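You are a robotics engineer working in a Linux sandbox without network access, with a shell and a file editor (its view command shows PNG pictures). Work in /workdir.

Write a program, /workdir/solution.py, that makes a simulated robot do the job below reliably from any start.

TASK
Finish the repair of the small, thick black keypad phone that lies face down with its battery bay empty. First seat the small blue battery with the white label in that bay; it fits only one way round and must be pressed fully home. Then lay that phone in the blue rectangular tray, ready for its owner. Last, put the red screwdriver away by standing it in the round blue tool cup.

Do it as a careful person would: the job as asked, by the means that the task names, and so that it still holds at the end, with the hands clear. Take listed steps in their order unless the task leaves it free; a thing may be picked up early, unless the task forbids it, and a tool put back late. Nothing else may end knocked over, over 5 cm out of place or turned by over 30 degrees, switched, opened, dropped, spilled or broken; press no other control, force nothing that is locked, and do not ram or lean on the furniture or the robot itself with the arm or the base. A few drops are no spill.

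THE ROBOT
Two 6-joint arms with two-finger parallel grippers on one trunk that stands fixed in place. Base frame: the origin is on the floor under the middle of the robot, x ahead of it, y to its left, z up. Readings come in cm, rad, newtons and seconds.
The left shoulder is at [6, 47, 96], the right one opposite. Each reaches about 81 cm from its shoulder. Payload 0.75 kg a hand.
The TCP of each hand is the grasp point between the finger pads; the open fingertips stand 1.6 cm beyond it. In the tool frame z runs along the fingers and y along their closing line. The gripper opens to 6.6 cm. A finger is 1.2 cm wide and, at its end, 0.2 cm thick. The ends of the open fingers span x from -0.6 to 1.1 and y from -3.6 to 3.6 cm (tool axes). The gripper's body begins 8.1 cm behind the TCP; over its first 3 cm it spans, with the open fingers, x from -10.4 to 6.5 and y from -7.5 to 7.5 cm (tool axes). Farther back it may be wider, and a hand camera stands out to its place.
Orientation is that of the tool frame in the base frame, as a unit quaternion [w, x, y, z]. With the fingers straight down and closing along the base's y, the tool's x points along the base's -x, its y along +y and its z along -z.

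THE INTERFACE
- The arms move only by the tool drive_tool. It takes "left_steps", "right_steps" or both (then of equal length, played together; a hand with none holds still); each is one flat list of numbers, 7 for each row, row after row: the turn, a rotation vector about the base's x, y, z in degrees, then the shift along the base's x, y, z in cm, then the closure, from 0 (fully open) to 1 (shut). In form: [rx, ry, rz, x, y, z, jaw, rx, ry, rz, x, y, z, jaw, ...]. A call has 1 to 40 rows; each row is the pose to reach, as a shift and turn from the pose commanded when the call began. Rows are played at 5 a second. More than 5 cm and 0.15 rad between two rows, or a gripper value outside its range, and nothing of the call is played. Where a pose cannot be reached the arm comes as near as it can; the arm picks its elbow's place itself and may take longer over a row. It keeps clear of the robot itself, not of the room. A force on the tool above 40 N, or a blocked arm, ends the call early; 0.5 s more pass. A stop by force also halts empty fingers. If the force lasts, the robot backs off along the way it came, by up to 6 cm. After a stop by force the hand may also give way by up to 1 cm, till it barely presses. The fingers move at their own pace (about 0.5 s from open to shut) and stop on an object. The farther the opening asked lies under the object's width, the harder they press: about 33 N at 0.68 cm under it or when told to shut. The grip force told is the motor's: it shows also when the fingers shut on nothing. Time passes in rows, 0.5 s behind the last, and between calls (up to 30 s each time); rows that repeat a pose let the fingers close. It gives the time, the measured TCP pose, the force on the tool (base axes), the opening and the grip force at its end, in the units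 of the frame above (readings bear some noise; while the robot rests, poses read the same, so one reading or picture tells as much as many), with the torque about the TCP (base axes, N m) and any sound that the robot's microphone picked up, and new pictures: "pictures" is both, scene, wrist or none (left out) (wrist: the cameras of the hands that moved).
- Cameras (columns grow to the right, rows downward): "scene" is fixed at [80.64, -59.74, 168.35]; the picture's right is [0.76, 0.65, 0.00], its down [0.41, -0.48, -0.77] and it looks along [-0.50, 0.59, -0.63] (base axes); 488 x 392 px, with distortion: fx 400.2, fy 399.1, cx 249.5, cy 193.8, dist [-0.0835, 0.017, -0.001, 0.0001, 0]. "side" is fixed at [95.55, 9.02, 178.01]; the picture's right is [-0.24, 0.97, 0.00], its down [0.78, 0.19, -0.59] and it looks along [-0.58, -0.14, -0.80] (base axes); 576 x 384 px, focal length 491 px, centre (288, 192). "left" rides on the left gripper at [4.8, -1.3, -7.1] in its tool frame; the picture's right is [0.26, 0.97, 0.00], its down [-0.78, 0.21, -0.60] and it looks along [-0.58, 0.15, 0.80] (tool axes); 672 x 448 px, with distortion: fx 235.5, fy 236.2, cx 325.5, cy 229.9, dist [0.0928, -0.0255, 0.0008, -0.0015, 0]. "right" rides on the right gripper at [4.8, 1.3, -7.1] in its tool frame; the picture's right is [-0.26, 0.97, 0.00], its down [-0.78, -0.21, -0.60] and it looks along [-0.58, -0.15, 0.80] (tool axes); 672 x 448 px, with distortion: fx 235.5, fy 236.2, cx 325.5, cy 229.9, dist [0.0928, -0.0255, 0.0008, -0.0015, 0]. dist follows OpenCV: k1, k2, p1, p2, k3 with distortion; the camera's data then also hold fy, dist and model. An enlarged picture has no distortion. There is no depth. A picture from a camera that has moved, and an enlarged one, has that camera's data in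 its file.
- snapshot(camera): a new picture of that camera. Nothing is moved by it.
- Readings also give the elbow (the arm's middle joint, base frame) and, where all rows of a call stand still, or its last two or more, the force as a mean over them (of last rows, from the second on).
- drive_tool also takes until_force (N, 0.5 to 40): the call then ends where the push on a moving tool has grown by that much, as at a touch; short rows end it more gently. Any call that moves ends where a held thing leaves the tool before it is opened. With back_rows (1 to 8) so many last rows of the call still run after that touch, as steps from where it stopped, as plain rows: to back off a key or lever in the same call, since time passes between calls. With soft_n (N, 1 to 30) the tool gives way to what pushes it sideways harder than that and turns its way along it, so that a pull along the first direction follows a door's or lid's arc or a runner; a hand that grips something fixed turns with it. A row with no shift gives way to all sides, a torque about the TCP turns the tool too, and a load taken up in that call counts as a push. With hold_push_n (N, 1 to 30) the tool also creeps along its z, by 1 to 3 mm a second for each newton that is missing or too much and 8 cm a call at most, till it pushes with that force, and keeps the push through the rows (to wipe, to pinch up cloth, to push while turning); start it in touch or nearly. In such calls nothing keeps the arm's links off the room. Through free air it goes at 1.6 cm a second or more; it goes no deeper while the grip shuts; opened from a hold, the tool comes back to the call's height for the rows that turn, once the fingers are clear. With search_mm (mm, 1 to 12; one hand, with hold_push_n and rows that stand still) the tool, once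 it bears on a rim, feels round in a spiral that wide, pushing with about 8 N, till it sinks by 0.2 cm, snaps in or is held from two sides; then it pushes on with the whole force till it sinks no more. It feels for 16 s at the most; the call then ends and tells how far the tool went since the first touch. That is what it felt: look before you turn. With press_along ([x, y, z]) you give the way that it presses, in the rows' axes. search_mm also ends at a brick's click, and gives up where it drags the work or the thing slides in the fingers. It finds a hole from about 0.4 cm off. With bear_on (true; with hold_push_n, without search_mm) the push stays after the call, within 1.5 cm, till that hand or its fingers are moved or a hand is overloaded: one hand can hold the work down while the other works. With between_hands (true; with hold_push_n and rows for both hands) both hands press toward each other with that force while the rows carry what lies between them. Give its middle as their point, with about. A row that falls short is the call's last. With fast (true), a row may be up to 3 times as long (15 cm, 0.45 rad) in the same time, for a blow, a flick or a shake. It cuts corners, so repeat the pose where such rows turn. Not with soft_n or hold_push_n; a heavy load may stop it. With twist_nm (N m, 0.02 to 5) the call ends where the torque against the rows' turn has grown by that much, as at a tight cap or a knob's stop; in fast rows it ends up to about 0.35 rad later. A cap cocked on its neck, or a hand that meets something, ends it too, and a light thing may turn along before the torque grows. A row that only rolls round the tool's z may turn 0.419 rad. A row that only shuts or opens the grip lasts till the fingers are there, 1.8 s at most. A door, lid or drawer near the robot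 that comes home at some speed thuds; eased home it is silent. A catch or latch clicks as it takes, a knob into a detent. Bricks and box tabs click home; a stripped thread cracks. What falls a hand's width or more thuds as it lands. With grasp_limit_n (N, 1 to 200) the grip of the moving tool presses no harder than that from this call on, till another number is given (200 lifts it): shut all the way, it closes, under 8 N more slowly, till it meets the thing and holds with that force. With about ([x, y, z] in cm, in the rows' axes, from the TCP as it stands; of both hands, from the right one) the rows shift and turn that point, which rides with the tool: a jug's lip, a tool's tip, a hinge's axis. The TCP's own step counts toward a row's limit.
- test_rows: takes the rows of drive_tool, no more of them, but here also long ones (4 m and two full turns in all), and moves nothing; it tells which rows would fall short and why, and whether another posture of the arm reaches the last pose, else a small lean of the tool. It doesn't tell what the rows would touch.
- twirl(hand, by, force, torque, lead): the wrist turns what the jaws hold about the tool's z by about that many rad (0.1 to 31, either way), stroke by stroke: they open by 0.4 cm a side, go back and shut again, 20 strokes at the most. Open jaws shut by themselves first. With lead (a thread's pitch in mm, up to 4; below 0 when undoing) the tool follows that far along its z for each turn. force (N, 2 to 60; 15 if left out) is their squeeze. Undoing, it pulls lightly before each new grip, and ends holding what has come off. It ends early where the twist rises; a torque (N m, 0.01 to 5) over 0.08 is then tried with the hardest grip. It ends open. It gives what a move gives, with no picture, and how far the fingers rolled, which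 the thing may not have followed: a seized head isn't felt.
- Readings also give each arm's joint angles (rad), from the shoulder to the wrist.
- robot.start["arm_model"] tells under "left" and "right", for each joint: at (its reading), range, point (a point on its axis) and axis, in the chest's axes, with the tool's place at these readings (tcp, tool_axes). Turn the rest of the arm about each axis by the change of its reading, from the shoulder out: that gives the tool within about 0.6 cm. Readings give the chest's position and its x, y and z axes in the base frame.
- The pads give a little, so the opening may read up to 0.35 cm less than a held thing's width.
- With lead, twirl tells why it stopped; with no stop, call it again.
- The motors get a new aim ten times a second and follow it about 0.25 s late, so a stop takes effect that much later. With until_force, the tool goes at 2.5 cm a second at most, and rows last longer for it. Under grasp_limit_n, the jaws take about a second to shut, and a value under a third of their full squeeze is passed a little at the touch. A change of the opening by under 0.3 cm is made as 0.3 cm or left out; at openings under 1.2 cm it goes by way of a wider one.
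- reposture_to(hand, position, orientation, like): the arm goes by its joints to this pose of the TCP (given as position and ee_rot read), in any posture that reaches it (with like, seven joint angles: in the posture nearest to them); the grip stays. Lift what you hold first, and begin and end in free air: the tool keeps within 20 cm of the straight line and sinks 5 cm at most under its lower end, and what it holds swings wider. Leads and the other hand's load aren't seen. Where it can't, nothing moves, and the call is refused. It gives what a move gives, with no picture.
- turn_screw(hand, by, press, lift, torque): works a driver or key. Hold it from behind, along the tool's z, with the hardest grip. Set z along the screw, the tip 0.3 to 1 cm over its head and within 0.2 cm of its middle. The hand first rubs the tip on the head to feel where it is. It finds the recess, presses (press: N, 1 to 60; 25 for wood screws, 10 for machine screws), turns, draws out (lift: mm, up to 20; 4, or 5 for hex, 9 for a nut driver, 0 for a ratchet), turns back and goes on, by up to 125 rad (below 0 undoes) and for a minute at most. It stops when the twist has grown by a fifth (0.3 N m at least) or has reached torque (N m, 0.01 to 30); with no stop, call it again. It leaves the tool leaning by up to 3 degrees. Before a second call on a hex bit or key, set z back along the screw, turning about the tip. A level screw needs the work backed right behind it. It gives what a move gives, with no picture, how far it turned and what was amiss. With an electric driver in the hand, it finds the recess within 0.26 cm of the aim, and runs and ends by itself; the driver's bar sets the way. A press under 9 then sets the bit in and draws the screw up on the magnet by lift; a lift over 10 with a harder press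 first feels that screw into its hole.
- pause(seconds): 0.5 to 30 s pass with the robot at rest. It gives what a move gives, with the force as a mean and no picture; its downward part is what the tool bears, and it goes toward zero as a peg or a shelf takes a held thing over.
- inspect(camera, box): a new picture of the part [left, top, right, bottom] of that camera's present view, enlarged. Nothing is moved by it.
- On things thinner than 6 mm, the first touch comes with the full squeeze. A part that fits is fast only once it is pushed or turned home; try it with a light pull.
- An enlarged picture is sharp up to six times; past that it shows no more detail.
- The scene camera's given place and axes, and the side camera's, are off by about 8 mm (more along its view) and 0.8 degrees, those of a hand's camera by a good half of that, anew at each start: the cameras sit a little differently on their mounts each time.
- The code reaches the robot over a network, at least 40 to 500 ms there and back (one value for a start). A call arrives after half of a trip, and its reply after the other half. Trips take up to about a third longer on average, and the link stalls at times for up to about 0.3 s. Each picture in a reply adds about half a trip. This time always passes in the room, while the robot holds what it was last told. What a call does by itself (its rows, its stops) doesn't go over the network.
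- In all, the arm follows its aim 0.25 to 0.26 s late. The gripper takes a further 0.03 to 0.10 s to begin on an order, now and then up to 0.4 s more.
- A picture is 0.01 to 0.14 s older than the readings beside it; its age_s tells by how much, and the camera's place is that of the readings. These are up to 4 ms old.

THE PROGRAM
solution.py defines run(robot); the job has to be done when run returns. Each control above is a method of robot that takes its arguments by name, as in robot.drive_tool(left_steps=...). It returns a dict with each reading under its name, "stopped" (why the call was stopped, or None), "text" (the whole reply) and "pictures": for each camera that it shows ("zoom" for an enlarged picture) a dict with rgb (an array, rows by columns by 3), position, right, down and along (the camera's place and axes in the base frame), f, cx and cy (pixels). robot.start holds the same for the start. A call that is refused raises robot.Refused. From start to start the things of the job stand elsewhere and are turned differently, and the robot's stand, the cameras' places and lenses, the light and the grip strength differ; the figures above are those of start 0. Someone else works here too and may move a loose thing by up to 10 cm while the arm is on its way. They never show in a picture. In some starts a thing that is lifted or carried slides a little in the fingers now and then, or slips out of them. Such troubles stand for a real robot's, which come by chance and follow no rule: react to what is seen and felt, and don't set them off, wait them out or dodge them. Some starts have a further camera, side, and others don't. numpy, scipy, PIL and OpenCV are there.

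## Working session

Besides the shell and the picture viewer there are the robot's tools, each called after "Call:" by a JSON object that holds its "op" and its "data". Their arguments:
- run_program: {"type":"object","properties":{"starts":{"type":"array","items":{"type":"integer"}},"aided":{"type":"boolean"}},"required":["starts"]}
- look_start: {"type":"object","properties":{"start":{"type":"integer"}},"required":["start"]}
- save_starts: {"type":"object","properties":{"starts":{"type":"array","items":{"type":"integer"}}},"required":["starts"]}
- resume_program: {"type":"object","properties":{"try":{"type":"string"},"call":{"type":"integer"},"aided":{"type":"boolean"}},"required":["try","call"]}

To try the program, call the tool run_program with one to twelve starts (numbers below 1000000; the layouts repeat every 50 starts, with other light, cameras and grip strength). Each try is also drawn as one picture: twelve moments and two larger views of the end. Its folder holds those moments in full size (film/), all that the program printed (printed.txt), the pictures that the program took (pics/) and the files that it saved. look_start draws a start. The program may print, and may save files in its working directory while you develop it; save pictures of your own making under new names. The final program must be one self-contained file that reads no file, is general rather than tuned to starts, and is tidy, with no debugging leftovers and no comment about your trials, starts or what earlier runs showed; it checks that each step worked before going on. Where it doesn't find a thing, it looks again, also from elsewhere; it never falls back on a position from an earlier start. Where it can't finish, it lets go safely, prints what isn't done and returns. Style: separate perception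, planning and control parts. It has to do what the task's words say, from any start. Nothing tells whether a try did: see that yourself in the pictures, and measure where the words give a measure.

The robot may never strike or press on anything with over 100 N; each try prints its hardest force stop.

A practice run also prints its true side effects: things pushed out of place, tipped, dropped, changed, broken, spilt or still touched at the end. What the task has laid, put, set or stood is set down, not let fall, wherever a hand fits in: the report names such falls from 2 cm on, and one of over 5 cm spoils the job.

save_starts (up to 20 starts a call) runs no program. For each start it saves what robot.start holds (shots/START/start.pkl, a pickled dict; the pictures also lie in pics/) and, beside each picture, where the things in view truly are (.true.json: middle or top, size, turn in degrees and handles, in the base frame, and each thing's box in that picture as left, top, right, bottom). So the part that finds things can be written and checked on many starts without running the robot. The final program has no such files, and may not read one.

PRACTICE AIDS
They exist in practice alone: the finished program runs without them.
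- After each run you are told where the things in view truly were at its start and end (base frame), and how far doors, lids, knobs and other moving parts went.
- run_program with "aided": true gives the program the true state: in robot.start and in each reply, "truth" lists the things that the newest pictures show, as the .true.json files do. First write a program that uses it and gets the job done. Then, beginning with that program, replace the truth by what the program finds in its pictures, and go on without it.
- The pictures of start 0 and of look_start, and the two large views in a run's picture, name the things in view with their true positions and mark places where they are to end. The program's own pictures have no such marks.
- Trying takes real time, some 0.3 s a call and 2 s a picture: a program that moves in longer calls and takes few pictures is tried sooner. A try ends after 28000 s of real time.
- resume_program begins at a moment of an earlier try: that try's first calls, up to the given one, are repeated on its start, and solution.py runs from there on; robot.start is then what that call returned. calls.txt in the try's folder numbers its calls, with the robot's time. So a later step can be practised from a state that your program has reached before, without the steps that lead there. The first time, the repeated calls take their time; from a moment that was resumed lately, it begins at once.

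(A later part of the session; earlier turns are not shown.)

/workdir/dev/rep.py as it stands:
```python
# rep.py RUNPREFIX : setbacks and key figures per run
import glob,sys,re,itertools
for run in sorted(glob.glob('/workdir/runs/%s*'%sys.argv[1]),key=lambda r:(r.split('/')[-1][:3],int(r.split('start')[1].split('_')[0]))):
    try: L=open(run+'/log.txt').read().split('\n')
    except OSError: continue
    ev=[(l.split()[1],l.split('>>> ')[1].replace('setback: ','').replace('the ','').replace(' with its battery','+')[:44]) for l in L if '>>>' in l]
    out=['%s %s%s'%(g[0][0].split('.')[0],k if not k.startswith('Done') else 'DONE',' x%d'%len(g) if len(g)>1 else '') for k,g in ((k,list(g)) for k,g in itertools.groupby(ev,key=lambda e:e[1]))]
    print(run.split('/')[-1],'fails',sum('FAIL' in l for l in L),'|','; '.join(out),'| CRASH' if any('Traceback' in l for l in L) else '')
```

```bash
cd /workdir; cat src/p3_planning.py; cat dev/tail.py
```

```text
# ---------------------------------------------------------------- planning: arm and hand

class Kinematics:
    """An arm as waist, shoulder, elbow and a spherical wrist (roll, pitch, roll)."""
    easy = np.array([(-1.9, -0.5, 0.9, -1.6, 0.5, -2.45), (1.9, 1.5, 2.1, 1.6, 1.7, 2.45)])
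    margin = np.array([(0.5, 0.5, 0.26, 1.0, 0.3, 0.4), (0.5, 0.3, 0.3, 1.0, 0.3, 0.4)])

    def __init__(self, start, side):
        model = start["arm_model"][side]
        points = np.array(model["point"])
        self.shoulder = points[1] + start["chest position"]
        self.upper = np.linalg.norm(points[3] - points[1])
        self.fore = np.linalg.norm(points[5] - points[3])
        self.hand = np.linalg.norm(model["tcp"] - points[5])

    def forward(self, joints):
        waist, lean, bend, twist, pitch, roll = joints
        elbow = shift(*self.shoulder) @ turn("z", waist) @ turn("y", lean) @ shift(z=self.upper)
        wrist = elbow @ turn("y", bend) @ shift(z=self.fore)
        return wrist @ turn("z", twist) @ turn("y", pitch) @ turn("z", roll) @ shift(z=self.hand)

    def joints(self, poses, least_bend=0.0):
        """The joints for a pose or an array of poses; where they are too far, the arm points at them."""
        wrist = poses[..., :3, 3] - self.hand * poses[..., :3, 2] - self.shoulder
        x, y, z = np.moveaxis(wrist, -1, 0)
        cosine = (x * x + y * y + z * z - self.upper ** 2 - self.fore ** 2) / (2 * self.upper * self.fore)
        bend = np.arccos(np.clip(cosine, -1, np.cos(least_bend)))
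        waist = np.arctan2(y, x)
        lean = np.arctan2(np.hypot(x, y), z) - np.arctan2(self.fore * np.sin(bend), self.upper + self.fore * np.cos(bend))
        slope = lean + bend
        across = np.stack([-np.sin(waist), np.cos(waist), 0 * waist], -1)
        along = np.stack([np.cos(waist) * np.sin(slope), np.sin(waist) * np.sin(slope), np.cos(slope)], -1)
        rest = np.stack([np.cross(across, along), across, along], -2) @ poses[..., :3, :3]
        return np.stack([waist, lean, bend, np.arctan2(rest[..., 1, 2], rest[..., 0, 2]),
                         np.arccos(np.clip(rest[..., 2, 2], -1, 1)), np.arctan2(rest[..., 2, 1], -rest[..., 2, 0])], -1)

    def strain(self, poses, slack=1.0):
        """0 for easy poses, about 1 near a limit, infinite beyond `slack` times the margin."""
        joints = self.joints(poses)
        excess = np.maximum(np.maximum((self.easy[0] - joints) / self.margin[0], (joints - self.easy[1]) / self.margin[1]), 0)
        return np.where(excess.max(-1) > slack, np.inf, np.sum(excess ** 2, -1))


FULL_OPENING = 6.6
FINGERTIP = np.array([0.43, 0.0, 1.6])
FINGER_SECTIONS = np.array([(1.6, -0.15, 1.0, 0.2), (-3.3, -1.5, 2.2, 2.1), (-5.0, -2.85, 2.85, 2.5), (-7.0, -2.1, 2.1, 2.6)])
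HAND_PARTS = [box(np.linspace(-2.1, 2.1, 3), np.linspace(-7.6, 7.6, 9), (-7.2, -10)),
              box(np.linspace(2, 6.5, 3), np.linspace(-2.6, 2.6, 3), (-6.8, -9.4)),
              box(np.linspace(-11, -4, 4), np.linspace(-2.8, 2.8, 3), (-9.4, -14)),
              box((-4, 4), (-3.5, 3.5), (-13, -17, -21, -24))]
HAND_BODY = np.vstack(HAND_PARTS)


def finger_points(opening, side, depths):
    """The corners of a finger's cross-sections at these values of the tool's z."""
    z, *columns = FINGER_SECTIONS[::-1].T
    sections = zip(depths, *(np.interp(depths, z, column) for column in columns))
    return np.vstack([box((low, high), side * (opening / 2 + np.array([0, thickness])), [depth])
                      for depth, low, high, thickness in sections])


def finger_hulls(opening):
    return [finger_points(opening, side, depths) for side in (-1, 1) for depths in ((1.6, -3.3), (-3.3, -5.0))]


def outline_points(shape):
    """Points on the faces of a shape's bounding box, in its own frame."""
    low, high = shape.corners.min(0), shape.corners.max(0)
    return box(*(np.linspace(a, b, int((b - a) / 1.1) + 2) for a, b in zip(low, high)))


@dataclass
class Hand:
    """What a hand carries through the room: its opening, a held shape and that shape's pose in the tool frame."""
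    opening: float = FULL_OPENING
    load: Shape = None
    grip: np.ndarray = None

    def tips(self):
        """Points of the fingers and the load."""
        points = [finger_points(self.opening, side, np.linspace(1.6, -7, 15)) for side in (-1, 1)]
        return np.vstack(points + ([apply(self.grip, outline_points(self.load))] if self.load else []))

    def hulls(self):
        return finger_hulls(self.opening) + ([apply(self.grip, self.load.corners)] if self.load else [])


# ---------------------------------------------------------------- planning: clearance and routes

class Ground:
    """The part of the counter that is known to be there and free: where the things lay at first, and in front of that."""

    def __init__(self, things):
        points = np.vstack([apply(pose, shape.corners)[:, :2] for shape, pose in things.items() if shape is not CUP])
        self.low, self.high = np.minimum(points.min(0), (COUNTER_FRONT, np.inf)), points.max(0)
        self.sides = ConvexHull([*points, self.low, (self.low[0], self.high[1])]).equations

    def outside(self, points):
        """How far points are outside of it; below 0 within."""
        return (points[..., :2] @ self.sides[:, :2].T + self.sides[:, 2]).max(-1)


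def distance_to(shape, points, hollow):
    """How far points, given in a shape's frame, are from it; 0 within."""
    extent = np.abs(shape.corners).max(0)
    dx, dy = np.moveaxis(np.abs(points[..., :2]) - extent[:2] + shape.rounding, -1, 0)
    outside = np.hypot(np.maximum(dx, 0), np.maximum(dy, 0)) + np.minimum(np.maximum(dx, dy), 0) - shape.rounding
    inside = -outside - (shape.wall if hollow else np.inf)
    return np.hypot(np.maximum(np.maximum(outside, inside), 0), np.maximum(points[..., 2] - extent[2], 0))


def carried(poses, points):
    """Points of the tool frame as they lie for each of several tool poses."""
    return points @ np.swapaxes(poses[..., :3, :3], -1, -2) + poses[..., None, :3, 3]


def clearance(poses, hand, things, hollow=True):
    """For each tool pose the room around the hand. Its body needs more room, and stays over low clutter."""
    tips, body = carried(poses, hand.tips()), carried(poses, HAND_BODY)
    room = body[..., 2].min(-1) - COUNTER_Z - 2.0
    for shape, pose in things.items():
        local = inverse(pose)
        room = np.minimum(room, distance_to(shape, apply(local, tips), hollow).min(-1))
        room = np.minimum(room, distance_to(shape, apply(local, body), False).min(-1) - 0.7)
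    return room


def height_of(poses, hand):
    return carried(poses, hand.tips())[..., 2].min(-1) - COUNTER_Z


def between(a, b, count):
    return [a + (b - a) * share for share in np.linspace(0, 1, count + 1)[1:]]


def route(kinematics, start, goal, hand, things):
    """The corners of the lowest clear way between two tool poses, or None. Between them the joints move evenly."""
    ends = np.array([start, goal])
    joints, heights = kinematics.joints(ends), height_of(ends, hand)
    radii = np.linalg.norm(ends[:, :2, 3] - kinematics.shoulder[:2], axis=1)
    distance, angle = gap(start, goal)
    length = distance + 10 * angle
    needed = min(0.6 + 0.06 * length, 2.0)
    allowed = np.minimum(clearance(ends, hand, things), needed) - 0.15
    for height in (-np.inf if length < 7 else 2.5, 3.5, 5, 7, 9, 11, 14, 18, 23):
        raised = joints - np.outer(np.maximum(height - heights, 0) / radii, (0, 1, 0, 0, 0, 0))
        legs = [between(joints[0], raised[0], 6), between(*raised, int(length) + 4), between(raised[1], joints[1], 6)]
        poses = [np.array([kinematics.forward(point) for point in leg]) for leg in legs]
        limits = (allowed[0], max(allowed.min(), 0.05) if length < 7 else needed - 0.15, max(allowed[1], 0.05))
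        if all(clearance(leg, hand, things).min() >= limit for leg, limit in zip(poses, limits)):
            return [kinematics.forward(point) for point in raised] + [goal]
    return None


def viewpoint(arm, shown, work, things, ground, doubt, lowest):
    """A tool pose near `work`, turned like it and at least `lowest` higher, that shows some shapes at their poses well.

    The greater the doubt about their place, the more a full view counts against the way to go.
    A load is kept low and over the counter.
    """
    eye, span = arm.eye(), 1.0 + 0.5 * min(doubt, 2.0) + max(np.ptp(shape.corners[:, 2]) for shape in shown) / 8
    offsets = box(np.arange(-8, 9) * span, np.arange(-8, 9) * span, lowest + np.array([0, 0.8, 2, 3.5, 5.5, 8]) * span)
    poses = np.tile(work, (len(offsets), 1, 1))
    poses[:, :3, 3] += offsets

    def shares(shape, pose, error):
        edges = shape.edges(apply(inverse(pose) @ shift(z=lowest) @ work, eye.eye))
        points = apply(pose, edges[:, :3] + error) - offsets[:, None]
        return share_seen(edges, eye.shows(eye.project(apply(inverse(work), points)), 8))

    share = np.mean([np.min([shares(shape, pose, error) for shape, pose in shown.items()], 0)
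                     for error in ((doubt, 0, 0), (-doubt, 0, 0), (0, doubt, 0), (0, -doubt, 0))], 0)
    costs = np.linalg.norm(offsets * (1, 1, 2.0 if arm.hand.load else 0.6), axis=1) + 0.3 * arm.strain(poses, 1.4)
    costs += 200 * np.maximum(min(0.27 + 0.2 * doubt, 0.8) - share, 0) - (10 + 20 * doubt) * np.sqrt(np.minimum(share, 0.9))
    if arm.hand.load:
        middle = (work @ arm.hand.grip)[:3, 3]
        costs[ground.outside(middle + offsets) > max(ground.outside(middle), -3.0)] = np.inf
    for index in np.argsort(costs)[:600]:
        high_enough = np.hypot(*offsets[index, :2]) < 4 or height_of(poses[index], arm.hand) > 2.2
        if np.isfinite(costs[index]) and high_enough and clearance(poses[index], arm.hand, things, False) > 0.3 + 0.6 * doubt:
            return poses[index]
    return None


# ---------------------------------------------------------------- planning: holds, goals and detours

@dataclass
class Handling:
    """How a thing is gripped: its width, the opening to come with, where along it, and how low the fingertips go.

    The first of the places and depths are the best; with the fingertips over `shallowest` a grip is unsafe.
    The tilt costs are for raising and for lowering the camera's side, which lets a long load fill the picture.
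    """
    width: float
    opening: float
    places: tuple
    depths: tuple
    shallowest: float
    tilt_costs: tuple


PHONE_HANDLING = Handling(5.2, FULL_OPENING, (-0.2, -1.5, -3.0, -4.2), (0.3, 0.5, 0.7), 0.95, (1.5, 11.0))
HANDLING = {BATTERY: Handling(3.9, 5.2, (0.0, -1.3, 1.3, -2.4, 2.4), (0.1, 0.19, 0.28), 0.7, (5.0, 5.0)),
            PHONE: PHONE_HANDLING, LOADED_PHONE: PHONE_HANDLING,
            SCREWDRIVER: Handling(0.9, 2.4, (-3.8, -4.4, -2.8, -1.3, 0.0), (-0.45, -0.3), 0.3, (0.5, 0.5))}


def hold_at(y, depth, yaw, tilt):
    """A tool pose in a thing's frame, with the fingertips' lower corner at a depth. The camera's side goes down by `tilt`."""
    return shift(0, y, depth + 0.55 * abs(np.sin(tilt))) @ turn("z", yaw) @ turn("y", np.pi - tilt) @ shift(*-FINGERTIP)


def holds_of(shape, places=None, depths=None, rolls=(0.0, 0.2, -0.2)):
    """The ways to grip a thing across, at so many of its places and depths, and what each costs."""
    handling, holds, costs = HANDLING[shape], [], []
    for y, depth, roll, yaw, tilt in itertools.product(handling.places[:places], handling.depths[:depths], rolls,
                                                       (np.pi / 2, -np.pi / 2), np.radians(np.arange(-30, 40, 6))):
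        middle = shift(z=depth + 0.6 * abs(roll))
        holds.append(middle @ turn("y", roll) @ hold_at(y, 0, yaw, tilt))
        costs.append(0.5 * abs(y - handling.places[0]) + handling.tilt_costs[int(tilt > 0)] * tilt ** 2
                     + 10 * abs(roll) + 8 * (depth - handling.depths[0]))
    return np.array(holds), np.array(costs)


@dataclass
class Destination:
    """Where a thing may go: poses in the frame of a base (None: the room), their costs, and the way down to them."""
    base: Shape
    poses: np.ndarray
    costs: np.ndarray
    rise: float

    def goals(self, things):
        return things[self.base] @ self.poses if self.base else self.poses


def standing_in_cup():
    choices = list(itertools.product(np.radians(np.arange(0, 360, 12)), np.radians((-14, -7, 0, 7, 14, 21)), (0.7, 1.4)))
    upright = turn("z", np.pi / 2) @ turn("x", -np.pi / 2) @ shift(y=-SCREWDRIVER.tip)
    poses = [turn("z", heading) @ shift(-4 * np.tan(lean), 0, CUP.floor + drop) @ turn("y", lean) @ upright
             for heading, lean, drop in choices]
    return Destination(CUP, np.array(poses), np.array([8 * (lean - 0.08) ** 2 + drop for _, lean, drop in choices]), 9.0)


def on_counter(pose):
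    return Destination(None, pose[None], np.zeros(1), 2.5)


IN_BAY = Destination(PHONE, PHONE.seat[None], np.zeros(1), 2.5)
IN_TRAY = Destination(TRAY, np.array([shift(z=TRAY.floor) @ turn("z", yaw) for yaw in (0, np.pi)]), np.zeros(2), 4.3)
IN_CUP = standing_in_cup()


@dataclass
class Transfer:
    """A thing's way in one grip: the tool's pose in its frame, and its last pose in the frame of the destination's base."""
    arm: object
    hold: np.ndarray
    goal: np.ndarray
    cost: float


def reach_costs(arm, poses, holds, rise, slack=1.0):
    """The cost of being at a thing and over it, for each of its poses (rows) and each hold (columns)."""
    tools = poses[:, None] @ holds
    return arm.strain(tools, slack) + 0.5 * arm.strain(shift(z=rise) @ tools, max(slack, 1.3))


def crowding(tools, hand, things, least, up=np.array([0, 0, 1])):
    """The cost of little room for tool poses and the way down to them."""
    room = np.min([clearance(shift(*rise * up) @ tools, hand, things) for rise in (0, 1.5, 4)], 0)
    return np.where(room < least, np.inf, 0.8 / np.maximum(room, 0.1))


def without(things, *shapes):
    return {shape: pose for shape, pose in things.items() if shape not in shapes}


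def lies_flat(shape, pose):
    return abs(pose[2, 3] - COUNTER_Z - shape.rest_height) < 1e-3 and tilt_of(pose) < 1e-3


def near(points, things, distance):
    """The things that are, seen from above, at most so far from some of these points."""
    return [shape for shape, pose in things.items()
            if distance_to(shape, apply(inverse(pose), points * (1, 1, 0)), False).min() <= distance]


def supports_of(shape, pose, things):
    """The things that a thing at this pose lies on, lies in or leans against."""
    if lies_flat(shape, pose) or not shape.may_lean:
        return []
    points = apply(pose, outline_points(shape) * (0.7 if tilt_of(pose) < 0.13 else 1.1))
    return near(points, without(things, shape, BATTERY, SCREWDRIVER), 0.0)


def riders_of(shape, things):
    return [other for other, pose in things.items() if shape in supports_of(other, pose, things)]


def neighbours_of(shape, things):
    return near(apply(things[shape], outline_points(shape)), without(things, shape), 2.5)


def is_stuck(shape, things):
    """Whether a thing has to be dragged free before a grip: there is no room for one, or a thin thing leans."""
    pose = things[shape]
    leans = tilt_of(pose) > 0.13 and apply(pose, shape.corners)[:, 2].min() < COUNTER_Z + 0.45
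    return shape is BATTERY and leans or not len(grips_of(shape, things)[0])


def grips_of(shape, things):
    """The holds for picking a thing up where it lies, and their costs. One that doesn't lie flat takes any that fits."""
    pose, hand = things[shape], Hand(HANDLING[shape].opening)
    if lies_flat(shape, pose):
        (holds, costs), least = holds_of(shape, 4, 1) if shape is SCREWDRIVER else holds_of(shape, 3, 1, [0.0]), 0.3
    else:
        (holds, costs), least = holds_of(shape), 0.04
    costs = costs + crowding(pose @ holds, hand, without(things, shape), least, pose[:3, 2])
    usable = np.isfinite(costs) & (height_of(pose @ holds, hand) > -0.15)
    return holds[usable], costs[usable]


def plan_transfer(arms, shape, destination, things, former=None):
    """The cheapest way to bring a thing to a destination in one grip, or None.

    A held thing keeps its grip, and holds like that of a former plan are preferred.
    """
    handling, plans = HANDLING[shape], []
    holder = [arm for arm in arms if arm.hand.load is shape]
    holds, grip_costs = (inverse(holder[0].hand.grip)[None], np.zeros(1)) if holder else grips_of(shape, things)
    if former:
        grip_costs = grip_costs + [2 * gap(hold, former.hold)[1] for hold in holds]
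    for arm in holder or arms:
        if holder:
            first, costs = arm.pose[None], grip_costs
        else:
            first = things[shape] @ holds
            costs = grip_costs + reach_costs(arm, things[shape][None], holds, 3.0, 1.2 if former else 1.0)[0]
        goals = destination.goals(things)
        costs = costs + destination.costs[:, None] + reach_costs(arm, goals, holds, destination.rise, 1.35 if holder else 1.2 if former else 1.0)
        costs = costs + 0.05 * np.abs(arm.kinematics.joints(goals[:, None] @ holds) - arm.kinematics.joints(first)).sum(-1)
        order = np.argsort(costs, axis=None)[:600]
        rows, columns = np.unravel_index(order[np.isfinite(costs.flat[order])], costs.shape)
        if len(rows):
            others = without(things, shape, PHONE if destination is IN_BAY else None)
            tools = goals[rows] @ holds[columns]
            totals = costs[rows, columns] + crowding(tools, Hand(handling.width + 0.5), others, 0.05 if holder else 0.2)
            best = np.argmin(totals)
            plans.append(Transfer(arm, holds[columns[best]], destination.poses[rows[best]], totals[best]))
    return min((plan for plan in plans if np.isfinite(plan.cost)), key=lambda plan: plan.cost, default=None)


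def rough_costs(arms, shape, starts, goals, rise):
    """By reach alone, the cost of a transfer from each start, or to each goal if there is but one start."""
    holds, costs = holds_of(shape, 1, 1, [0.0])
    best = np.inf
    for arm in arms:
        there = reach_costs(arm, goals, holds, rise)
        both = costs + reach_costs(arm, starts, holds, 3.0) + (there if len(starts) == 1 else there.min(0))
        best = np.minimum(best, both.min(1))
    return best


def free_spots(shape, things, ground):
    """Flat poses on the ground with room around them, and what each costs."""
    spots = np.array([flat_pose(x, y, yaw) @ shift(z=shape.rest_height) for x, y, yaw in itertools.product(
        *(np.arange(low, high, 2.0) for low, high in zip(ground.low + 0.6, ground.high)), np.radians(np.arange(0, 360, 15)))])
    spots = spots[(ground.outside(spots[:, :3, 3]) < -2.0) & (ground.outside(carried(spots, box([0], (-6, 6), [0]))).max(-1) < 1.0)]
    outline = outline_points(shape)
    outline = outline[outline[:, 2] == outline[:, 2].min()]
    room = np.full(len(spots), 10.0)
    for other, pose in without(things, shape).items():
        room = np.minimum(room, distance_to(other, apply(inverse(pose), carried(spots, outline)), False).min(-1))
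    return spots[room > 2.0], 0.3 * np.maximum(4.0 - room[room > 2.0], 0)


def nearest_spot(arm, things, ground):
    """A free spot near a hand where it can lay its load down, or None."""
    spots, costs = free_spots(arm.hand.load, things, ground)
    tools = spots @ inverse(arm.hand.grip)
    costs = costs + reach_costs(arm, spots, inverse(arm.hand.grip)[None], 2.5, 1.2)[:, 0]
    costs = costs + 0.3 * np.abs(arm.kinematics.joints(tools) - arm.kinematics.joints(arm.pose)) @ (8, 8, 4, 2, 2, 1)
    order = np.argsort(costs)[:300]
    costs = costs[order] + crowding(tools[order], Hand(), without(things, arm.hand.load), 0.5)
    return spots[order[np.argmin(costs)]] if np.isfinite(costs).any() else None


def plan_touch(arms, pose, yaws, things):
    """An arm and a tool pose, as upright as may be, with the fingertips at a level pose's origin; or None."""
    choices = list(itertools.product(yaws, np.radians(np.arange(-24, 31, 6))))
    holds = np.array([hold_at(0, 0, yaw, tilt) for yaw, tilt in choices])
    tools, plans = pose @ holds, []
    for arm in arms:
        costs = [5 * tilt ** 2 + 0.5 * abs(np.cos(yaw)) + 0.03 * gap(tool, arm.pose)[0] + 0.3 * gap(tool, arm.pose)[1]
                 for (yaw, tilt), tool in zip(choices, tools)]
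        costs = costs + reach_costs(arm, pose[None], holds, 3.0, 1.3)[0] + crowding(tools, Hand(1.0), things, 0.3)
        plans.append((costs.min(), arm, tools[np.argmin(costs)]))
    cost, arm, tool = min(plans, key=lambda plan: plan[0])
    return (arm, tool) if np.isfinite(cost) else None


def dragging_spot(shape, pose):
    """Where to put a fingertip on a thing to drag it: on its top, toward its low side if it leans."""
    corners = apply(pose, shape.corners[shape.corners[:, 2] == shape.corners[:, 2].max()])
    weights = 1 + np.tanh(corners[:, 2].mean() - corners[:, 2]) / 3
    return shift(*np.average(corners, 0, weights)) @ turn("z", yaw_of(pose))


def plan_drag(arm, tool, shape, things, ground):
    """A short, level shift that gives a thing the most room without running it into another."""
    headings, lengths = np.radians(np.arange(0, 360, 15)), np.arange(0, 10.1, 0.5)
    shifts = lengths[:, None] * np.stack([np.cos(headings), np.sin(headings), 0 * headings], -1)[:, None]
    outline = apply(things[shape], outline_points(shape))
    foot = outline[outline[:, 2] < outline[:, 2].min() + 0.3]
    points, room = outline * (1, 1, 0) + shifts[:, :, None], 10.0
    for other, pose in without(things, shape).items():
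        inside = other is TRAY and distance_to(other, apply(inverse(pose), foot), False).max() == 0
        room = np.minimum(room, distance_to(other, apply(inverse(pose), points), inside))
    overlap, lack = np.maximum(0.4 - room, 0).mean(-1), np.maximum(3.0 - room, 0)
    tools = np.tile(tool, (*shifts.shape[:2], 1, 1))
    tools[..., :3, 3] += shifts
    costs = lengths + 3 * lack.max(-1) + 8 * lack.mean(-1) + np.minimum(arm.strain(tools, 1.4), 30)
    costs += 3 * np.maximum(ground.outside(things[shape][:3, 3] + shifts) + 3, 0)
    costs += 50 * (np.logical_or.accumulate(overlap > overlap[:, :1] + 0.005, axis=1) | (lengths < 1.5))
    return shifts[np.unravel_index(np.argmin(costs), costs.shape)]


def onward_cost(arms, shape, things):
    """What the transfers cost that are still to come and that depend on where a thing lies."""
    if shape is PHONE:
        seating, laying = plan_transfer(arms, BATTERY, IN_BAY, things), plan_transfer(arms, PHONE, IN_TRAY, things)
        return (seating.cost if seating else np.inf) + (laying.cost if laying else 8.0)
    plan = plan_transfer(arms, shape, DESTINATIONS[shape], things)
    return plan.cost if plan else np.inf


def plan_detour(arms, shape, things, ground):
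    """The best free spot to bring a thing to first, and what the whole then costs."""
    spots, costs = free_spots(shape, things, ground)
    if not len(spots):
        return None, np.inf
    start, destination = things[shape], DESTINATIONS[shape]
    costs = costs + 0.03 * np.linalg.norm((spots - start)[:, :2, 3], axis=1)
    rough = costs + rough_costs(arms, shape, start[None], spots, 2.5)
    onward = rough_costs(arms, shape, spots, destination.goals(things), destination.rise)
    if shape is PHONE:
        onward = np.minimum(onward, 8.0) + rough_costs(arms, BATTERY, things[BATTERY][None], spots @ PHONE.seat, 2.5)
    best = (None, np.inf)
    for rank, index in enumerate(np.argsort(rough + onward)[:120]):
        if not np.isfinite(rough[index] + onward[index]) or rank >= 15 and best[0] is not None:
            break
        first = plan_transfer(arms, shape, on_counter(spots[index]), things)
        total = first.cost + costs[index] + onward_cost(arms, shape, {**things, shape: spots[index]}) if first else np.inf
        if total < best[1]:
            best = (spots[index], total)
    return best


DESTINATIONS = {BATTERY: IN_BAY, PHONE: IN_TRAY, LOADED_PHONE: IN_TRAY, SCREWDRIVER: IN_CUP}


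import pickle, time, sys, traceback
np.set_printoptions(suppress=True,precision=2,linewidth=170)
LOG=open('log.txt','w'); CLK=[0.0,0]; TRUTH={}
def log(*a): print('%3d %6.1f'%(CLK[1],CLK[0]),*a,file=LOG,flush=True)
NAMES={'battery':'blue battery','phone':'keypad phone','phone with its battery':'keypad phone','tray':'blue parts tray','cup':'blue tool cup','screwdriver':'red screwdriver'}
def P6(p): return np.r_[p[:3,3],np.degrees(rotation_vector(p))]
def terr(shape,p):
    t=TRUTH.get(NAMES[shape.name])
    if not t: return ''
    return 'TRUE err (%.1f %.1f %.1f) foot %.1f'%(p[0,3]-t['centre'][0],p[1,3]-t['centre'][1],(np.degrees(yaw_of(p))-t['yaw']+180)%360-180,t['foot_top_z'][0])
COUNT=[0]
def keep(view,items,tag):
    COUNT[0]+=1; n='v%03d_%s'%(COUNT[0],tag)
    pickle.dump((cv2.imencode('.png',np.uint8(view.rgb))[1],{k:(v if k!='hidden' else cv2.imencode('.png',v)[1]) for k,v in view.__dict__.items() if k not in('rgb','_images')},[(type(s).__name__,p) for s,p in items],dict(TRUTH)),open(n+'.pkl','wb'))
    return n
class Spy:
    def __init__(s,robot): s.robot=robot; s.start=robot.start; s.Refused=robot.Refused; TRUTH.update({t['name']:t for t in robot.start.get('truth',[])})
    def __getattr__(s,n):
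        def f(**kw):
            CLK[1]+=1
            r=getattr(s.robot,n)(**kw); CLK[0]=r.get('clock',CLK[0])
            TRUTH.update({t['name']:t for t in r.get('truth',[])})
            if r.get('stopped'): log('STOPPED',r['stopped'])
            if 'heard:' in r['text']: log('HEARD',r['text'].partition('heard:')[2].split('\n')[0])
            for side in ('left','right'):
                f=r.get(side+'_wrist_force')
                if f is not None and side+'_steps' in kw and abs(f[2])>11: log('FORCE',side,f)
            return r
        return f
def wrap(owner,name,after):
    f=globals()[name] if owner is None else getattr(owner,name)
    def g(*a,**k):
        r=f(*a,**k); after(r,*a,**k); return r
    if owner is None: globals()[name]=g
    else: setattr(owner,name,g)
def _rec(r,shape,view,guess,doubt):
    n=keep(view,[(shape,r.pose if r else guess),(shape,guess)],type(shape).__name__[:6]+('' if r else '_FAIL'))
    log(n,'doubt',doubt,*(('sup %.2f seen %.2f'%(r.support,r.seen),'delta',P6(inverse(guess)@r.pose),terr(shape,r.pose)) if r else ()))
wrap(None,'recognise',_rec)
def _held(r,shape,view,guess):
    n=keep(view,[(shape,r.pose if r else guess),(shape,guess)],'held'+('' if r else '_FAIL'))
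    log(n,*(('sup %.2f seen %.2f'%(r.support,r.seen),'delta',P6(inverse(guess)@r.pose)) if r else ()))
wrap(None,'recognise_held',_held)
wrap(None,'find_fingers',lambda r,v:log('fingers %.2f'%r.support,P6(r.pose)))
wrap(None,'red_in_cup',lambda r,v,c:log(keep(v,[(CUP,c)],'red'),'red',r))
wrap(None,'viewpoint',lambda r,arm,shown,work,*a:log('  viewpoint',[s.name[:7] for s in shown],None if r is None else (r-work)[:3,3]))
wrap(None,'plan_detour',lambda r,*a:log('detour',None if r[0] is None else P6(r[0]),r[1]))
wrap(Lookout,'accept',lambda r,l,arm,*a:log('  lean',arm.side,np.degrees(Rotation.from_matrix(arm.lean).as_rotvec()),'dz %.2f'%arm.offset[2]))
wrap(Arm,'settle',lambda r,arm,t,*a:log('  settle',(arm.pose-t)[:3,3],'%.1f'%np.degrees(gap(arm.pose,t)[1]),'h %.2f'%height_of(arm.pose,arm.hand)))
wrap(Arm,'travel',lambda r,arm,t,*a:log('  travel',arm.side,t[:3,3],'err',(arm.pose-t)[:3,3],'%.1f'%np.degrees(gap(arm.pose,t)[1]),'q',arm.kinematics.joints(arm.reading)))
wrap(Arm,'set_opening',lambda r,arm,o:log('  GRIP',arm.hand.opening) if o==0 else None)
wrap(Arm,'press',lambda r,arm,f,*a:log('PRESS',f,arm.snap_heard,'h %.2f'%height_of(arm.pose,arm.hand)))
wrap(Arm,'slide',lambda r,arm,t,*a:log('    slide',(arm.pose-t)[:3,3],'%.1f'%np.degrees(gap(arm.pose,t)[1])))
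wrap(None,'in_bay',lambda r,o:log('BAY',r,P6(o)))
wrap(None,'in_tray',lambda r,t:log('TRAY',r,P6(inverse(t[TRAY])@t[LOADED_PHONE])))
wrap(Lookout,'was_moved',lambda r,l,s:log('  watch',[s.name] if r else []))
wrap(None,'plan_drag',lambda r,arm,tool,shape,things,g:log('DRAG',shape.name,r,P6(things[shape]),'tilt %.0f'%np.degrees(tilt_of(things[shape]))))
wrap(Worker,'let_go',lambda r,*a:log('LET GO'))
wrap(Worker,'plan',lambda r,w,shape,*a:log('PLAN',shape.name,r.arm.side,'cost %.1f'%r.cost,'y %.1f tilt %.0f roll %.0f'%(apply(r.hold,FINGERTIP)[1],-np.degrees(np.arcsin(r.hold[2,0])),np.degrees(np.arcsin(r.hold[2,1]))),'cam %+d'%np.sign(r.hold[1,0]),'goal tilt %.0f'%np.degrees(np.arccos(-(r.goal@r.hold)[2,2]))))
_print=print
def print(*a,**k):
    if not k:
        log('>>>',*a)
        if a[0]!='setback:': _print(*a)
    else: _print(*a,**k)
_run=run
def run(robot):
    try: _run(Spy(robot))
    except Exception: log(traceback.format_exc()); raise
```

```bash
cd /workdir/dev; cat lg.sh; ls ../runs | tail -14; python rep.py 018 | head -80
```

```text
#!/bin/sh
# lg.sh RUN from to [all]
if [ -n "$4" ]; then P='zzzz'; else P='settle\|lean\|viewpoint\|slide\|watch \[\]'; fi
grep -v "$P" /workdir/runs/$1/log.txt | awk -v a=$2 -v b=$3 '$2>=a && $2<=b' | sed 's/(the readings are.*//; s/; the commanded.*//; s/  */ /g; s/ with its battery/+/g' | cut -c1-170
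017_start7
017_start9
018_start14
018_start17
018_start21
018_start22
018_start27
018_start31
018_start33
018_start36
018_start40
018_start47
018_start49
018_start9
018_start9 fails 2 | 29 phone has moved; 342 DONE 
018_start14 fails 2 | 275 DONE 
018_start17 fails 4 | 66 phone slipped out of fingers; 156 battery slipped out of fingers x3; 442 screwdriver has moved; 518 DONE 
018_start21 fails 5 | 266 phone+ has shifted in fingers; 409 DONE 
018_start22 fails 2 | 30 phone has moved; 250 screwdriver slipped out of fingers; 368 DONE 
018_start27 fails 1 | 266 DONE 
018_start31 fails 1 | 298 DONE 
018_start33 fails 9 | 106 battery slipped out of fingers x2; 352 phone has moved; 417 phone+ slipped out of fingers; 538 screwdriver has moved x2; 735 DONE 
018_start36 fails 2 | 112 battery slipped out of fingers; 143 grip missed battery; 247 phone+ has shifted in fingers; 392 DONE 
018_start40 fails 0 | 292 DONE 
018_start47 fails 2 | 280 DONE 
018_start49 fails 8 | 265 cup has moved; 303 DONE 
```

```bash
cd /workdir/dev; ./lg.sh 018_start33 255 360 all | cut -c1-150
```

```text
137 255.0 slide [ 0.19 -0.17 -0.18] 0.4
138 256.7 slide [-0.03 0.05 -0.28] 0.4
139 258.4 slide [-0.06 0.08 -0.4 ] 0.3
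140 260.2 slide [ 0.02 -0.08 0.28] 0.3
140 260.2 settle [ 0.02 -0.08 0.28] 0.3 h 2.39
141 262.0 slide [ 0.03 -0.01 0.24] 0.3
142 263.8 slide [-0.02 0.07 0.04] 0.1
142 263.8 settle [-0.02 0.07 0.04] 0.1 h 1.95
143 263.8 v049_held sup 1.00 seen 0.71 delta [-0.03 -0.01 -0.04 -0.03 -0.11 -0.01]
144 263.8 v050_Phone doubt 0.3 sup 0.91 seen 0.32 delta [ 0.01 -0.03 0.05 -0.11 -0.35 -0.36] TRUE err (-0.5 -0.2 -0.8) foot 90.0
144 263.8 lean left [ 3.89 -3.37 -3.48] dz -0.05
145 267.0 slide [-0.05 0.03 0.09] 0.3
146 268.8 slide [-0.06 -0.11 0.19] 0.5
147 270.5 slide [ 0.04 -0. -0.01] 0.3
147 270.5 settle [ 0.04 -0. -0.01] 0.3 h 1.49
148 270.5 v051_held sup 1.00 seen 0.71 delta [-0.01 -0.02 0.03 0. 0.01 0.06]
149 270.5 v052_Phone doubt 0.3 sup 0.93 seen 0.32 delta [-0.01 -0. 0.01 -0.06 -0.07 0.04] TRUE err (-0.4 -0.1 -0.4) foot 90.0
149 270.5 lean left [ 3.92 -3.46 -3.52] dz -0.06
150 273.6 LET GO
151 275.7 slide [ 0. 0.05 -0.48] 0.6
153 278.6 viewpoint ['phone', 'battery'] [1.48 0. 2. ]
154 280.7 travel left [25.81 -4.7 95.06] err [ 0. -0.01 0.16] 0.4 q [-1.23 0.78 0.89 0.08 1.27 2.35]
155 280.7 v053_PhoneB doubt 1.2 sup 0.95 seen 0.93 delta [-0. 0.05 -0.05 0.02 -0.77 -0.3 ] TRUE err (-0.4 -0.2 -0.7) foot 90.0
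155 280.7 lean left [ 4.62 -3.79 -3.23] dz -0.00
156 280.7 v054_Batter doubt 1.2 sup 1.00 seen 1.00 delta [ 0.04 -0.12 0.15 0.39 1.82 -0.26] TRUE err (-0.4 -0.1 0.3) foot 91.0
156 280.7 lean left [ 4.62 -3.79 -3.23] dz -0.00
156 280.7 BAY True [ 0.04 -0.12 0.15 0.39 1.82 -0.26]
158 286.5 HEARD snap
158 286.5 slide [ 0.14 -0.01 -0.3 ] 0.3
159 288.3 slide [-0.1 0.13 -0.29] 0.3
160 290.1 slide [0.05 0.06 0.29] 0.1
161 291.8 slide [-0.11 -0.02 0.15] 0.2
161 291.8 settle [-0.11 -0.02 0.15] 0.2 h 2.01
162 295.7 FORCE left [3.9, -11.3, 12.5]
162 295.7 PRESS 8 True h 1.47
163 297.9 slide [-0.04 0.13 -0.98] 0.8
164 299.6 viewpoint ['phone', 'battery'] [1.48 0. 2. ]
165 301.6 travel left [25.89 -4.66 95.06] err [-0.14 0.08 -0.19] 0.4 q [-1.22 0.78 0.91 0.05 1.25 2.37]
166 301.6 v055_PhoneB doubt 1.2 sup 0.96 seen 0.81 delta [ 0.05 0.08 0.01 -0.06 -0.41 0.02] TRUE err (-0.3 -0.2 -0.4) foot 90.0
166 301.6 lean left [ 4.95 -4.04 -3.23] dz -0.00
167 301.6 v056_Batter doubt 1.2 sup 1.00 seen 1.00 delta [-0.03 0.03 -0.09 0.09 0.47 0.89] TRUE err (-0.4 -0.1 0.2) foot 90.9
167 301.6 lean left [ 4.95 -4.04 -3.23] dz -0.00
167 301.6 BAY True [ 0.01 -0.09 0.06 0.5 2.28 0.63]
169 307.1 slide [ 0.28 0.07 -0.32] 0.5
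170 308.9 slide [ 0. -0.01 -0.31] 0.3
171 310.6 slide [ 0.02 -0.08 0.08] 0.1
171 310.6 settle [ 0.02 -0.08 0.08] 0.1 h 1.94
172 314.6 FORCE left [2.7, -8.3, 21.2]
172 314.6 PRESS 16 True h 1.49
173 316.7 slide [-0.13 0.26 -1.37] 1.4
174 318.4 viewpoint ['phone', 'battery'] [1.48 0. 2. ]
175 320.7 travel left [25.96 -4.71 95.06] err [-0.23 0.06 -1.04] 1.2 q [-1.22 0.79 0.91 0.05 1.25 2.37]
176 320.7 v057_PhoneB doubt 1.2 sup 0.93 seen 0.76 delta [ 0.12 0.18 -0.02 0.11 -0.1 -0.3 ] TRUE err (-0.4 -0.1 0.3) foot 90.0
176 320.7 lean left [ 5.1 -3.99 -3.24] dz 0.02
177 320.7 v058_Batter doubt 1.2 sup 1.00 seen 1.00 delta [-0. 0.01 0.02 -0.08 0.14 -0.03] TRUE err (-0.4 -0.1 -0.1) foot 90.9
177 320.7 lean left [ 5.1 -3.99 -3.24] dz 0.02
177 320.7 BAY True [ 0.01 -0.08 0.07 0.41 2.42 0.6 ]
179 326.3 slide [ 0.35 0. -0.31] 0.3
180 328.1 slide [-0.27 0.04 -0.28] 0.3
181 329.8 slide [ 0.04 -0.02 0.14] 0.3
181 329.8 settle [ 0.04 -0.02 0.14] 0.3 h 2.00
182 333.7 FORCE left [2.2, -6.9, 27.7]
182 333.7 PRESS 24 True h 1.51
183 335.9 slide [-0.2 0.39 -1.96] 1.6
184 337.7 FORCE left [-0.8, -6.7, 14.3]
184 337.7 viewpoint ['phone', 'battery'] [1.48 0. 2. ]
185 340.3 travel left [26.05 -4.89 95.06] err [-0.08 0.34 -1.9 ] 2.5 q [-1.22 0.81 0.91 0.05 1.25 2.37]
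186 340.3 v059_PhoneB_FAIL doubt 1.2
188 340.3 v060_PhoneB doubt 2.0 sup 0.87 seen 0.95 delta [ 0.14 -0.11 -0.15 0.04 0.24 0.26] TRUE err (-0.7 -0.5 0.3) foot 90.0
188 340.3 watch []
190 340.3 v061_PhoneB_FAIL doubt 2.0
191 340.3 v062_PhoneB_FAIL doubt 2.0
192 340.3 v063_PhoneB_FAIL doubt 2.0
193 340.3 v064_PhoneB_FAIL doubt 2.0
194 340.3 v065_PhoneB_FAIL doubt 2.0
194 340.3 viewpoint ['phone', 'battery'] [1.98 0. 4. ]
195 352.9 travel left [26.55 -4.89 97.06] err [ 0.36 -0.1 -0.99] 0.9 q [-1.2 0.81 0.82 0.05 1.32 2.39]
196 352.9 v066_PhoneB doubt 2.0199703890079332 sup 0.97 seen 0.62 delta [-3.95 0.76 0.23 0.09 2.24 -0.62] TRUE err (-0.2 -0.0 -0.3) foot 90.0
196 352.9 lean left [ 3.19 -2.82 -3.23] dz -0.10
196 352.9 >>> setback: the phone has moved
196 352.9 BAY True [ 0.01 -0.08 0.07 0.41 2.42 0.6 ]
198 356.8 viewpoint ['phone', 'battery'] [ 1.48 -1.48 2. ]
199 359.3 travel left [28.75 -3.61 95.07] err [-0.05 0.15 0.89] 0.7 q [-1.15 0.84 0.75 -0.01 1.43 2.49]
200 359.3 v067_PhoneB doubt 1.2 sup 0.98 seen 0.93 delta [ 0.01 0.05 -0.04 0.12 -0.66 0.03] TRUE err (-0.3 -0.2 -0.3) foot 90.0
200 359.3 lean left [ 3.82 -3.04 -3.24] dz -0.07
201 359.3 v068_Batter doubt 1.2 sup 1.00 seen 1.00 delta [ 0.01 -0.01 -0.09 -0.05 -1.47 -0.1 ] TRUE err (-0.4 -0.2 -0.8) foot 90.9
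201 359.3 lean left [ 3.82 -3.04 -3.24] dz -0.07
201 359.3 BAY True [ 0.02 -0.1 -0.01 0.36 0.95 0.5 ]
```

```bash
cd /workdir/dev; ./lg.sh 018_start49 235 285; echo; ./lg.sh 018_start33 510 600
```

```text
162 239.2 travel right [32.17 -2.28 95.61] err [-0.1 -0.23 0.15] 0.9 q [ 1.15 0.72 1.02 -0.29 1.33 -2.01]
163 239.2 v058_Screwd_FAIL doubt 2.125659401242881
165 239.2 v059_Screwd doubt 2.0 sup 0.61 seen 1.00 delta [-0.06 -0.05 -0.04 -0.4 0.08 0.23] TRUE err (1.0 0.9 1.5) foot 89.9
166 239.2 v060_Screwd_FAIL doubt 2.0
168 239.2 v061_Screwd doubt 2.0 sup 0.78 seen 0.99 delta [ 0.01 0. 0. 0.16 -0.22 0.13] TRUE err (0.9 -0.5 -0.7) foot 89.9
169 239.2 v062_Screwd doubt 2.0 sup 0.78 seen 0.99 delta [ 0.06 -4.26 0.06 0.41 2.74 179.81] TRUE err (0.9 -0.5 -0.8) foot 89.9
171 239.2 v063_Cup doubt 2.0 sup 1.00 seen 1.00 delta [-0.03 -0.06 -0.12 0.22 -0.25 -0.76] TRUE err (0.3 -0.0 0.3) foot 90.0
173 239.2 v064_Tray doubt 2.0 sup 0.94 seen 1.00 delta [-0.03 0.18 -0.22 0.1 -0.04 0.05] TRUE err (0.2 0.0 0.4) foot 90.0
173 239.2 PLAN screwdriver right cost 1.7 y -3.8 tilt -18 roll 0 cam +1 goal tilt 65
175 247.4 travel right [33. -2.38 93.11] err [-0.12 -0.02 -0.02] 0.3 q [ 1.15 0.74 1.05 -0.33 1.27 -1.96]
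176 247.4 v065_Screwd doubt 0.8 sup 0.78 seen 1.00 delta [-0.03 -0.06 0.04 0.12 -0.08 0.05] TRUE err (0.7 -0.2 1.7) foot 89.9
179 252.1 GRIP 0.68
181 254.2 v066_held sup 1.00 seen 1.00 delta [0. 0. 0. 0. 0. 0.]
181 254.2 PLAN screwdriver right cost 1.5 y -3.8 tilt -18 roll 0 cam +1 goal tilt 65
183 265.2 travel right [ 40.79 -3.51 102.98] err [ 0.22 0.35 -0.12] 2.9 q [ 0.85 0.38 1.59 0.78 0.2 -0.91]
184 265.2 v067_Cup doubt 3.5766924919358143 sup 0.81 seen 0.50 delta [-2.66 3. -0.55 1.34 1.21 0.14] TRUE err (-3.4 1.4 10.5) foot 90.0
184 265.2 >>> setback: the cup has moved
184 265.2 PLAN screwdriver right cost 1.4 y -3.8 tilt -18 roll 0 cam +1 goal tilt 65
185 269.0 travel right [ 38.34 -4.06 102.98] err [ 0. -0.1 0.13] 0.3 q [ 0.76 0.35 1.67 1.39 0.45 -1.62]
186 269.0 v068_Cup doubt 3.74668417525441 sup 0.87 seen 1.00 delta [ 1.48 1.58 -0.11 0.95 0.06 0.31] TRUE err (-1.7 2.8 10.6) foot 90.0
187 269.0 v069_held sup 1.00 seen 1.00 delta [0. 0. 0. 0. 0. 0.]
187 269.0 PLAN screwdriver right cost 1.5 y -3.8 tilt -18 roll 0 cam +1 goal tilt 72
188 273.3 travel right [ 44.13 0.26 102.92] err [-0.13 -0.06 -0.23] 0.2 q [ 0.73 0.57 1.44 1.66 0.5 -1.87]
189 273.3 v070_Cup doubt 2.938822000510484 sup 0.91 seen 0.66 delta [ 0.31 -0.29 0.18 0.56 -0.59 0.02] TRUE err (-1.4 2.3 10.3) foot 90.0
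190 273.3 v071_held sup 1.00 seen 1.00 delta [0. 0. 0. 0. 0. 0.]
190 273.3 PLAN screwdriver right cost 1.5 y -3.8 tilt -18 roll 0 cam +1 goal tilt 72
191 280.3 travel right [ 52.02 2.42 109.92] err [ 0.13 0.11 -0.17] 0.3 q [ 0.66 0.77 0.88 1.12 0.64 -1.26]
193 280.3 v072_Cup doubt 2.0 sup 0.92 seen 0.81 delta [-0.04 -0.06 -0.12 0.24 -0.27 -0.17] TRUE err (0.3 0.0 11.1) foot 90.0
194 280.3 v073_held sup 1.00 seen 1.00 delta [0. 0. 0. 0. 0. 0.]
196 284.2 v074_Cup_FAIL doubt 0.5712770811767582

293 521.6 LET GO
296 528.8 travel left [28.22 18.24 97.6 ] err [ 0.05 0.03 -0.2 ] 0.5 q [-0.87 0.23 1.62 -0.07 1.26 -0.6 ]
297 528.8 v093_Tray doubt 2.361823260001878 sup 1.00 seen 0.88 delta [-0.01 -0.06 0.13 -0.41 -0.09 -0.02] TRUE err (-0.7 -0.5 179.8) foot 90.0
298 528.8 v094_Loaded doubt 2.2799414274656207 sup 0.86 seen 1.00 delta [ 0.17 -0.04 -0.1 -0.17 0.6 -0.8 ] TRUE err (-0.8 -0.5 -0.1) foot 90.4
298 528.8 TRAY True [ -0.19 0.03 0.42 -0.77 -0.4 179.1 ]
300 538.4 travel left [40.14 -1.14 93.19] err [ 0.07 -0.04 -0.08] 0.8 q [-0.95 0.83 0.9 0. 1.06 -0.25]
301 538.4 v095_Screwd doubt 1.6 sup 0.61 seen 0.79 delta [ 0.21 -2.01 2.49 1.62 21.01 174.48] TRUE err (1.6 -0.7 178.5) foot 89.9
301 538.4 >>> setback: the screwdriver has moved
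302 541.7 PLAN screwdriver left cost 1.6 y -3.8 tilt -24 roll 0 cam +1 goal tilt 59
305 554.7 travel left [35.85 0.54 95.56] err [0.01 0.17 0.6 ] 3.9 q [-1.08 0.71 1. 0.25 1.17 2.25]
306 554.7 v096_Screwd doubt 2.0141420376402803 sup 0.80 seen 0.81 delta [ 0.19 -2.2 -0.47 0.09 1.26 -179.58] TRUE err (-0.5 -0.1 -1.1) foot 89.9
306 554.7 >>> setback: the screwdriver has moved
308 566.2 travel left [ 25. 40.87 113. ] err [ 0.56 -0.47 0.75] 3.3 q [-0.26 -0.24 1.55 -0.07 1.88 -0.33]
310 566.2 v097_Cup doubt 2.0 sup 0.94 seen 1.00 delta [-0.06 -0.02 -0.07 -0.15 0.11 -1.56] TRUE err (-1.2 -0.9 -3.8) foot 90.0
311 566.2 v098_Screwd doubt 2.0 sup 0.76 seen 1.00 delta [ 0.26 -1.83 -0.28 0.44 -1.59 179.58] TRUE err (-1.1 -0.7 -0.1) foot 89.9
311 566.2 detour [36.83 0.69 90.5 0. 0. 15. ] 4.389312720596302
311 566.2 PLAN screwdriver left cost 0.9 y -3.8 tilt 30 roll 0 cam +1 goal tilt 30
314 586.9 travel left [39.29 -1.6 95.93] err [-0.08 0.23 -0.23] 0.2 q [-1.08 0.75 1.01 0.39 0.99 -0.97]
315 586.9 v099_Screwd doubt 2.0 sup 0.93 seen 0.89 delta [0.07 0.39 0.31 3.08 0.68 0.53] TRUE err (-0.9 0.0 0.5) foot 89.9
317 586.9 v100_Cup doubt 2.0 sup 0.94 seen 1.00 delta [ 0.01 -0.01 0.03 -0.32 0.27 -1.68] TRUE err (-1.1 -0.8 0.4) foot 90.0
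319 586.9 v101_Tray doubt 2.0 sup 0.83 seen 1.00 delta [-0.02 0.04 -0.04 0.06 0.08 0. ] TRUE err (-2.1 -0.7 179.8) foot 90.0
319 586.9 PLAN screwdriver left cost 0.9 y -3.8 tilt 30 roll 0 cam +1 goal tilt 30
321 594.2 travel left [40.02 -1.43 93.43] err [-0.1 0.16 0.01] 0.2 q [-1.05 0.79 0.99 0.33 0.98 -0.93]
322 594.2 v102_Screwd doubt 0.8 sup 0.93 seen 1.00 delta [-0.02 -0.08 -0.03 -0.37 0.05 0.15] TRUE err (-0.6 -0.0 0.1) foot 89.9
```

```bash
cd /workdir/dev; cat sv.py; python sv.py 018_start33 3 0.8 95-99
```

```text
# sv.py RUNPREFIX cols scale n1 n2 ... | pattern
from lib import *
run=glob.glob('/workdir/runs/%s*'%sys.argv[1])[0]; ims=[]
for a in sys.argv[4:]:
    if '-' in a: lo,hi=map(int,a.split('-')); fs=sum([glob.glob(run+'/v%03d_*.pkl'%i) for i in range(lo,hi+1)],[])
    else: fs=sorted(glob.glob(run+('/v%03d_*.pkl'%int(a) if a.isdigit() else '/v*%s*.pkl'%a)))
    for f in fs:
        v,it=loadv(f); im=overlay(v,it[:1]); cv2.putText(im,os.path.basename(f)[:-4],(5,25),0,0.9,(255,255,0),2); ims.append(im)
mont(ims,int(sys.argv[2]),float(sys.argv[3]))
```

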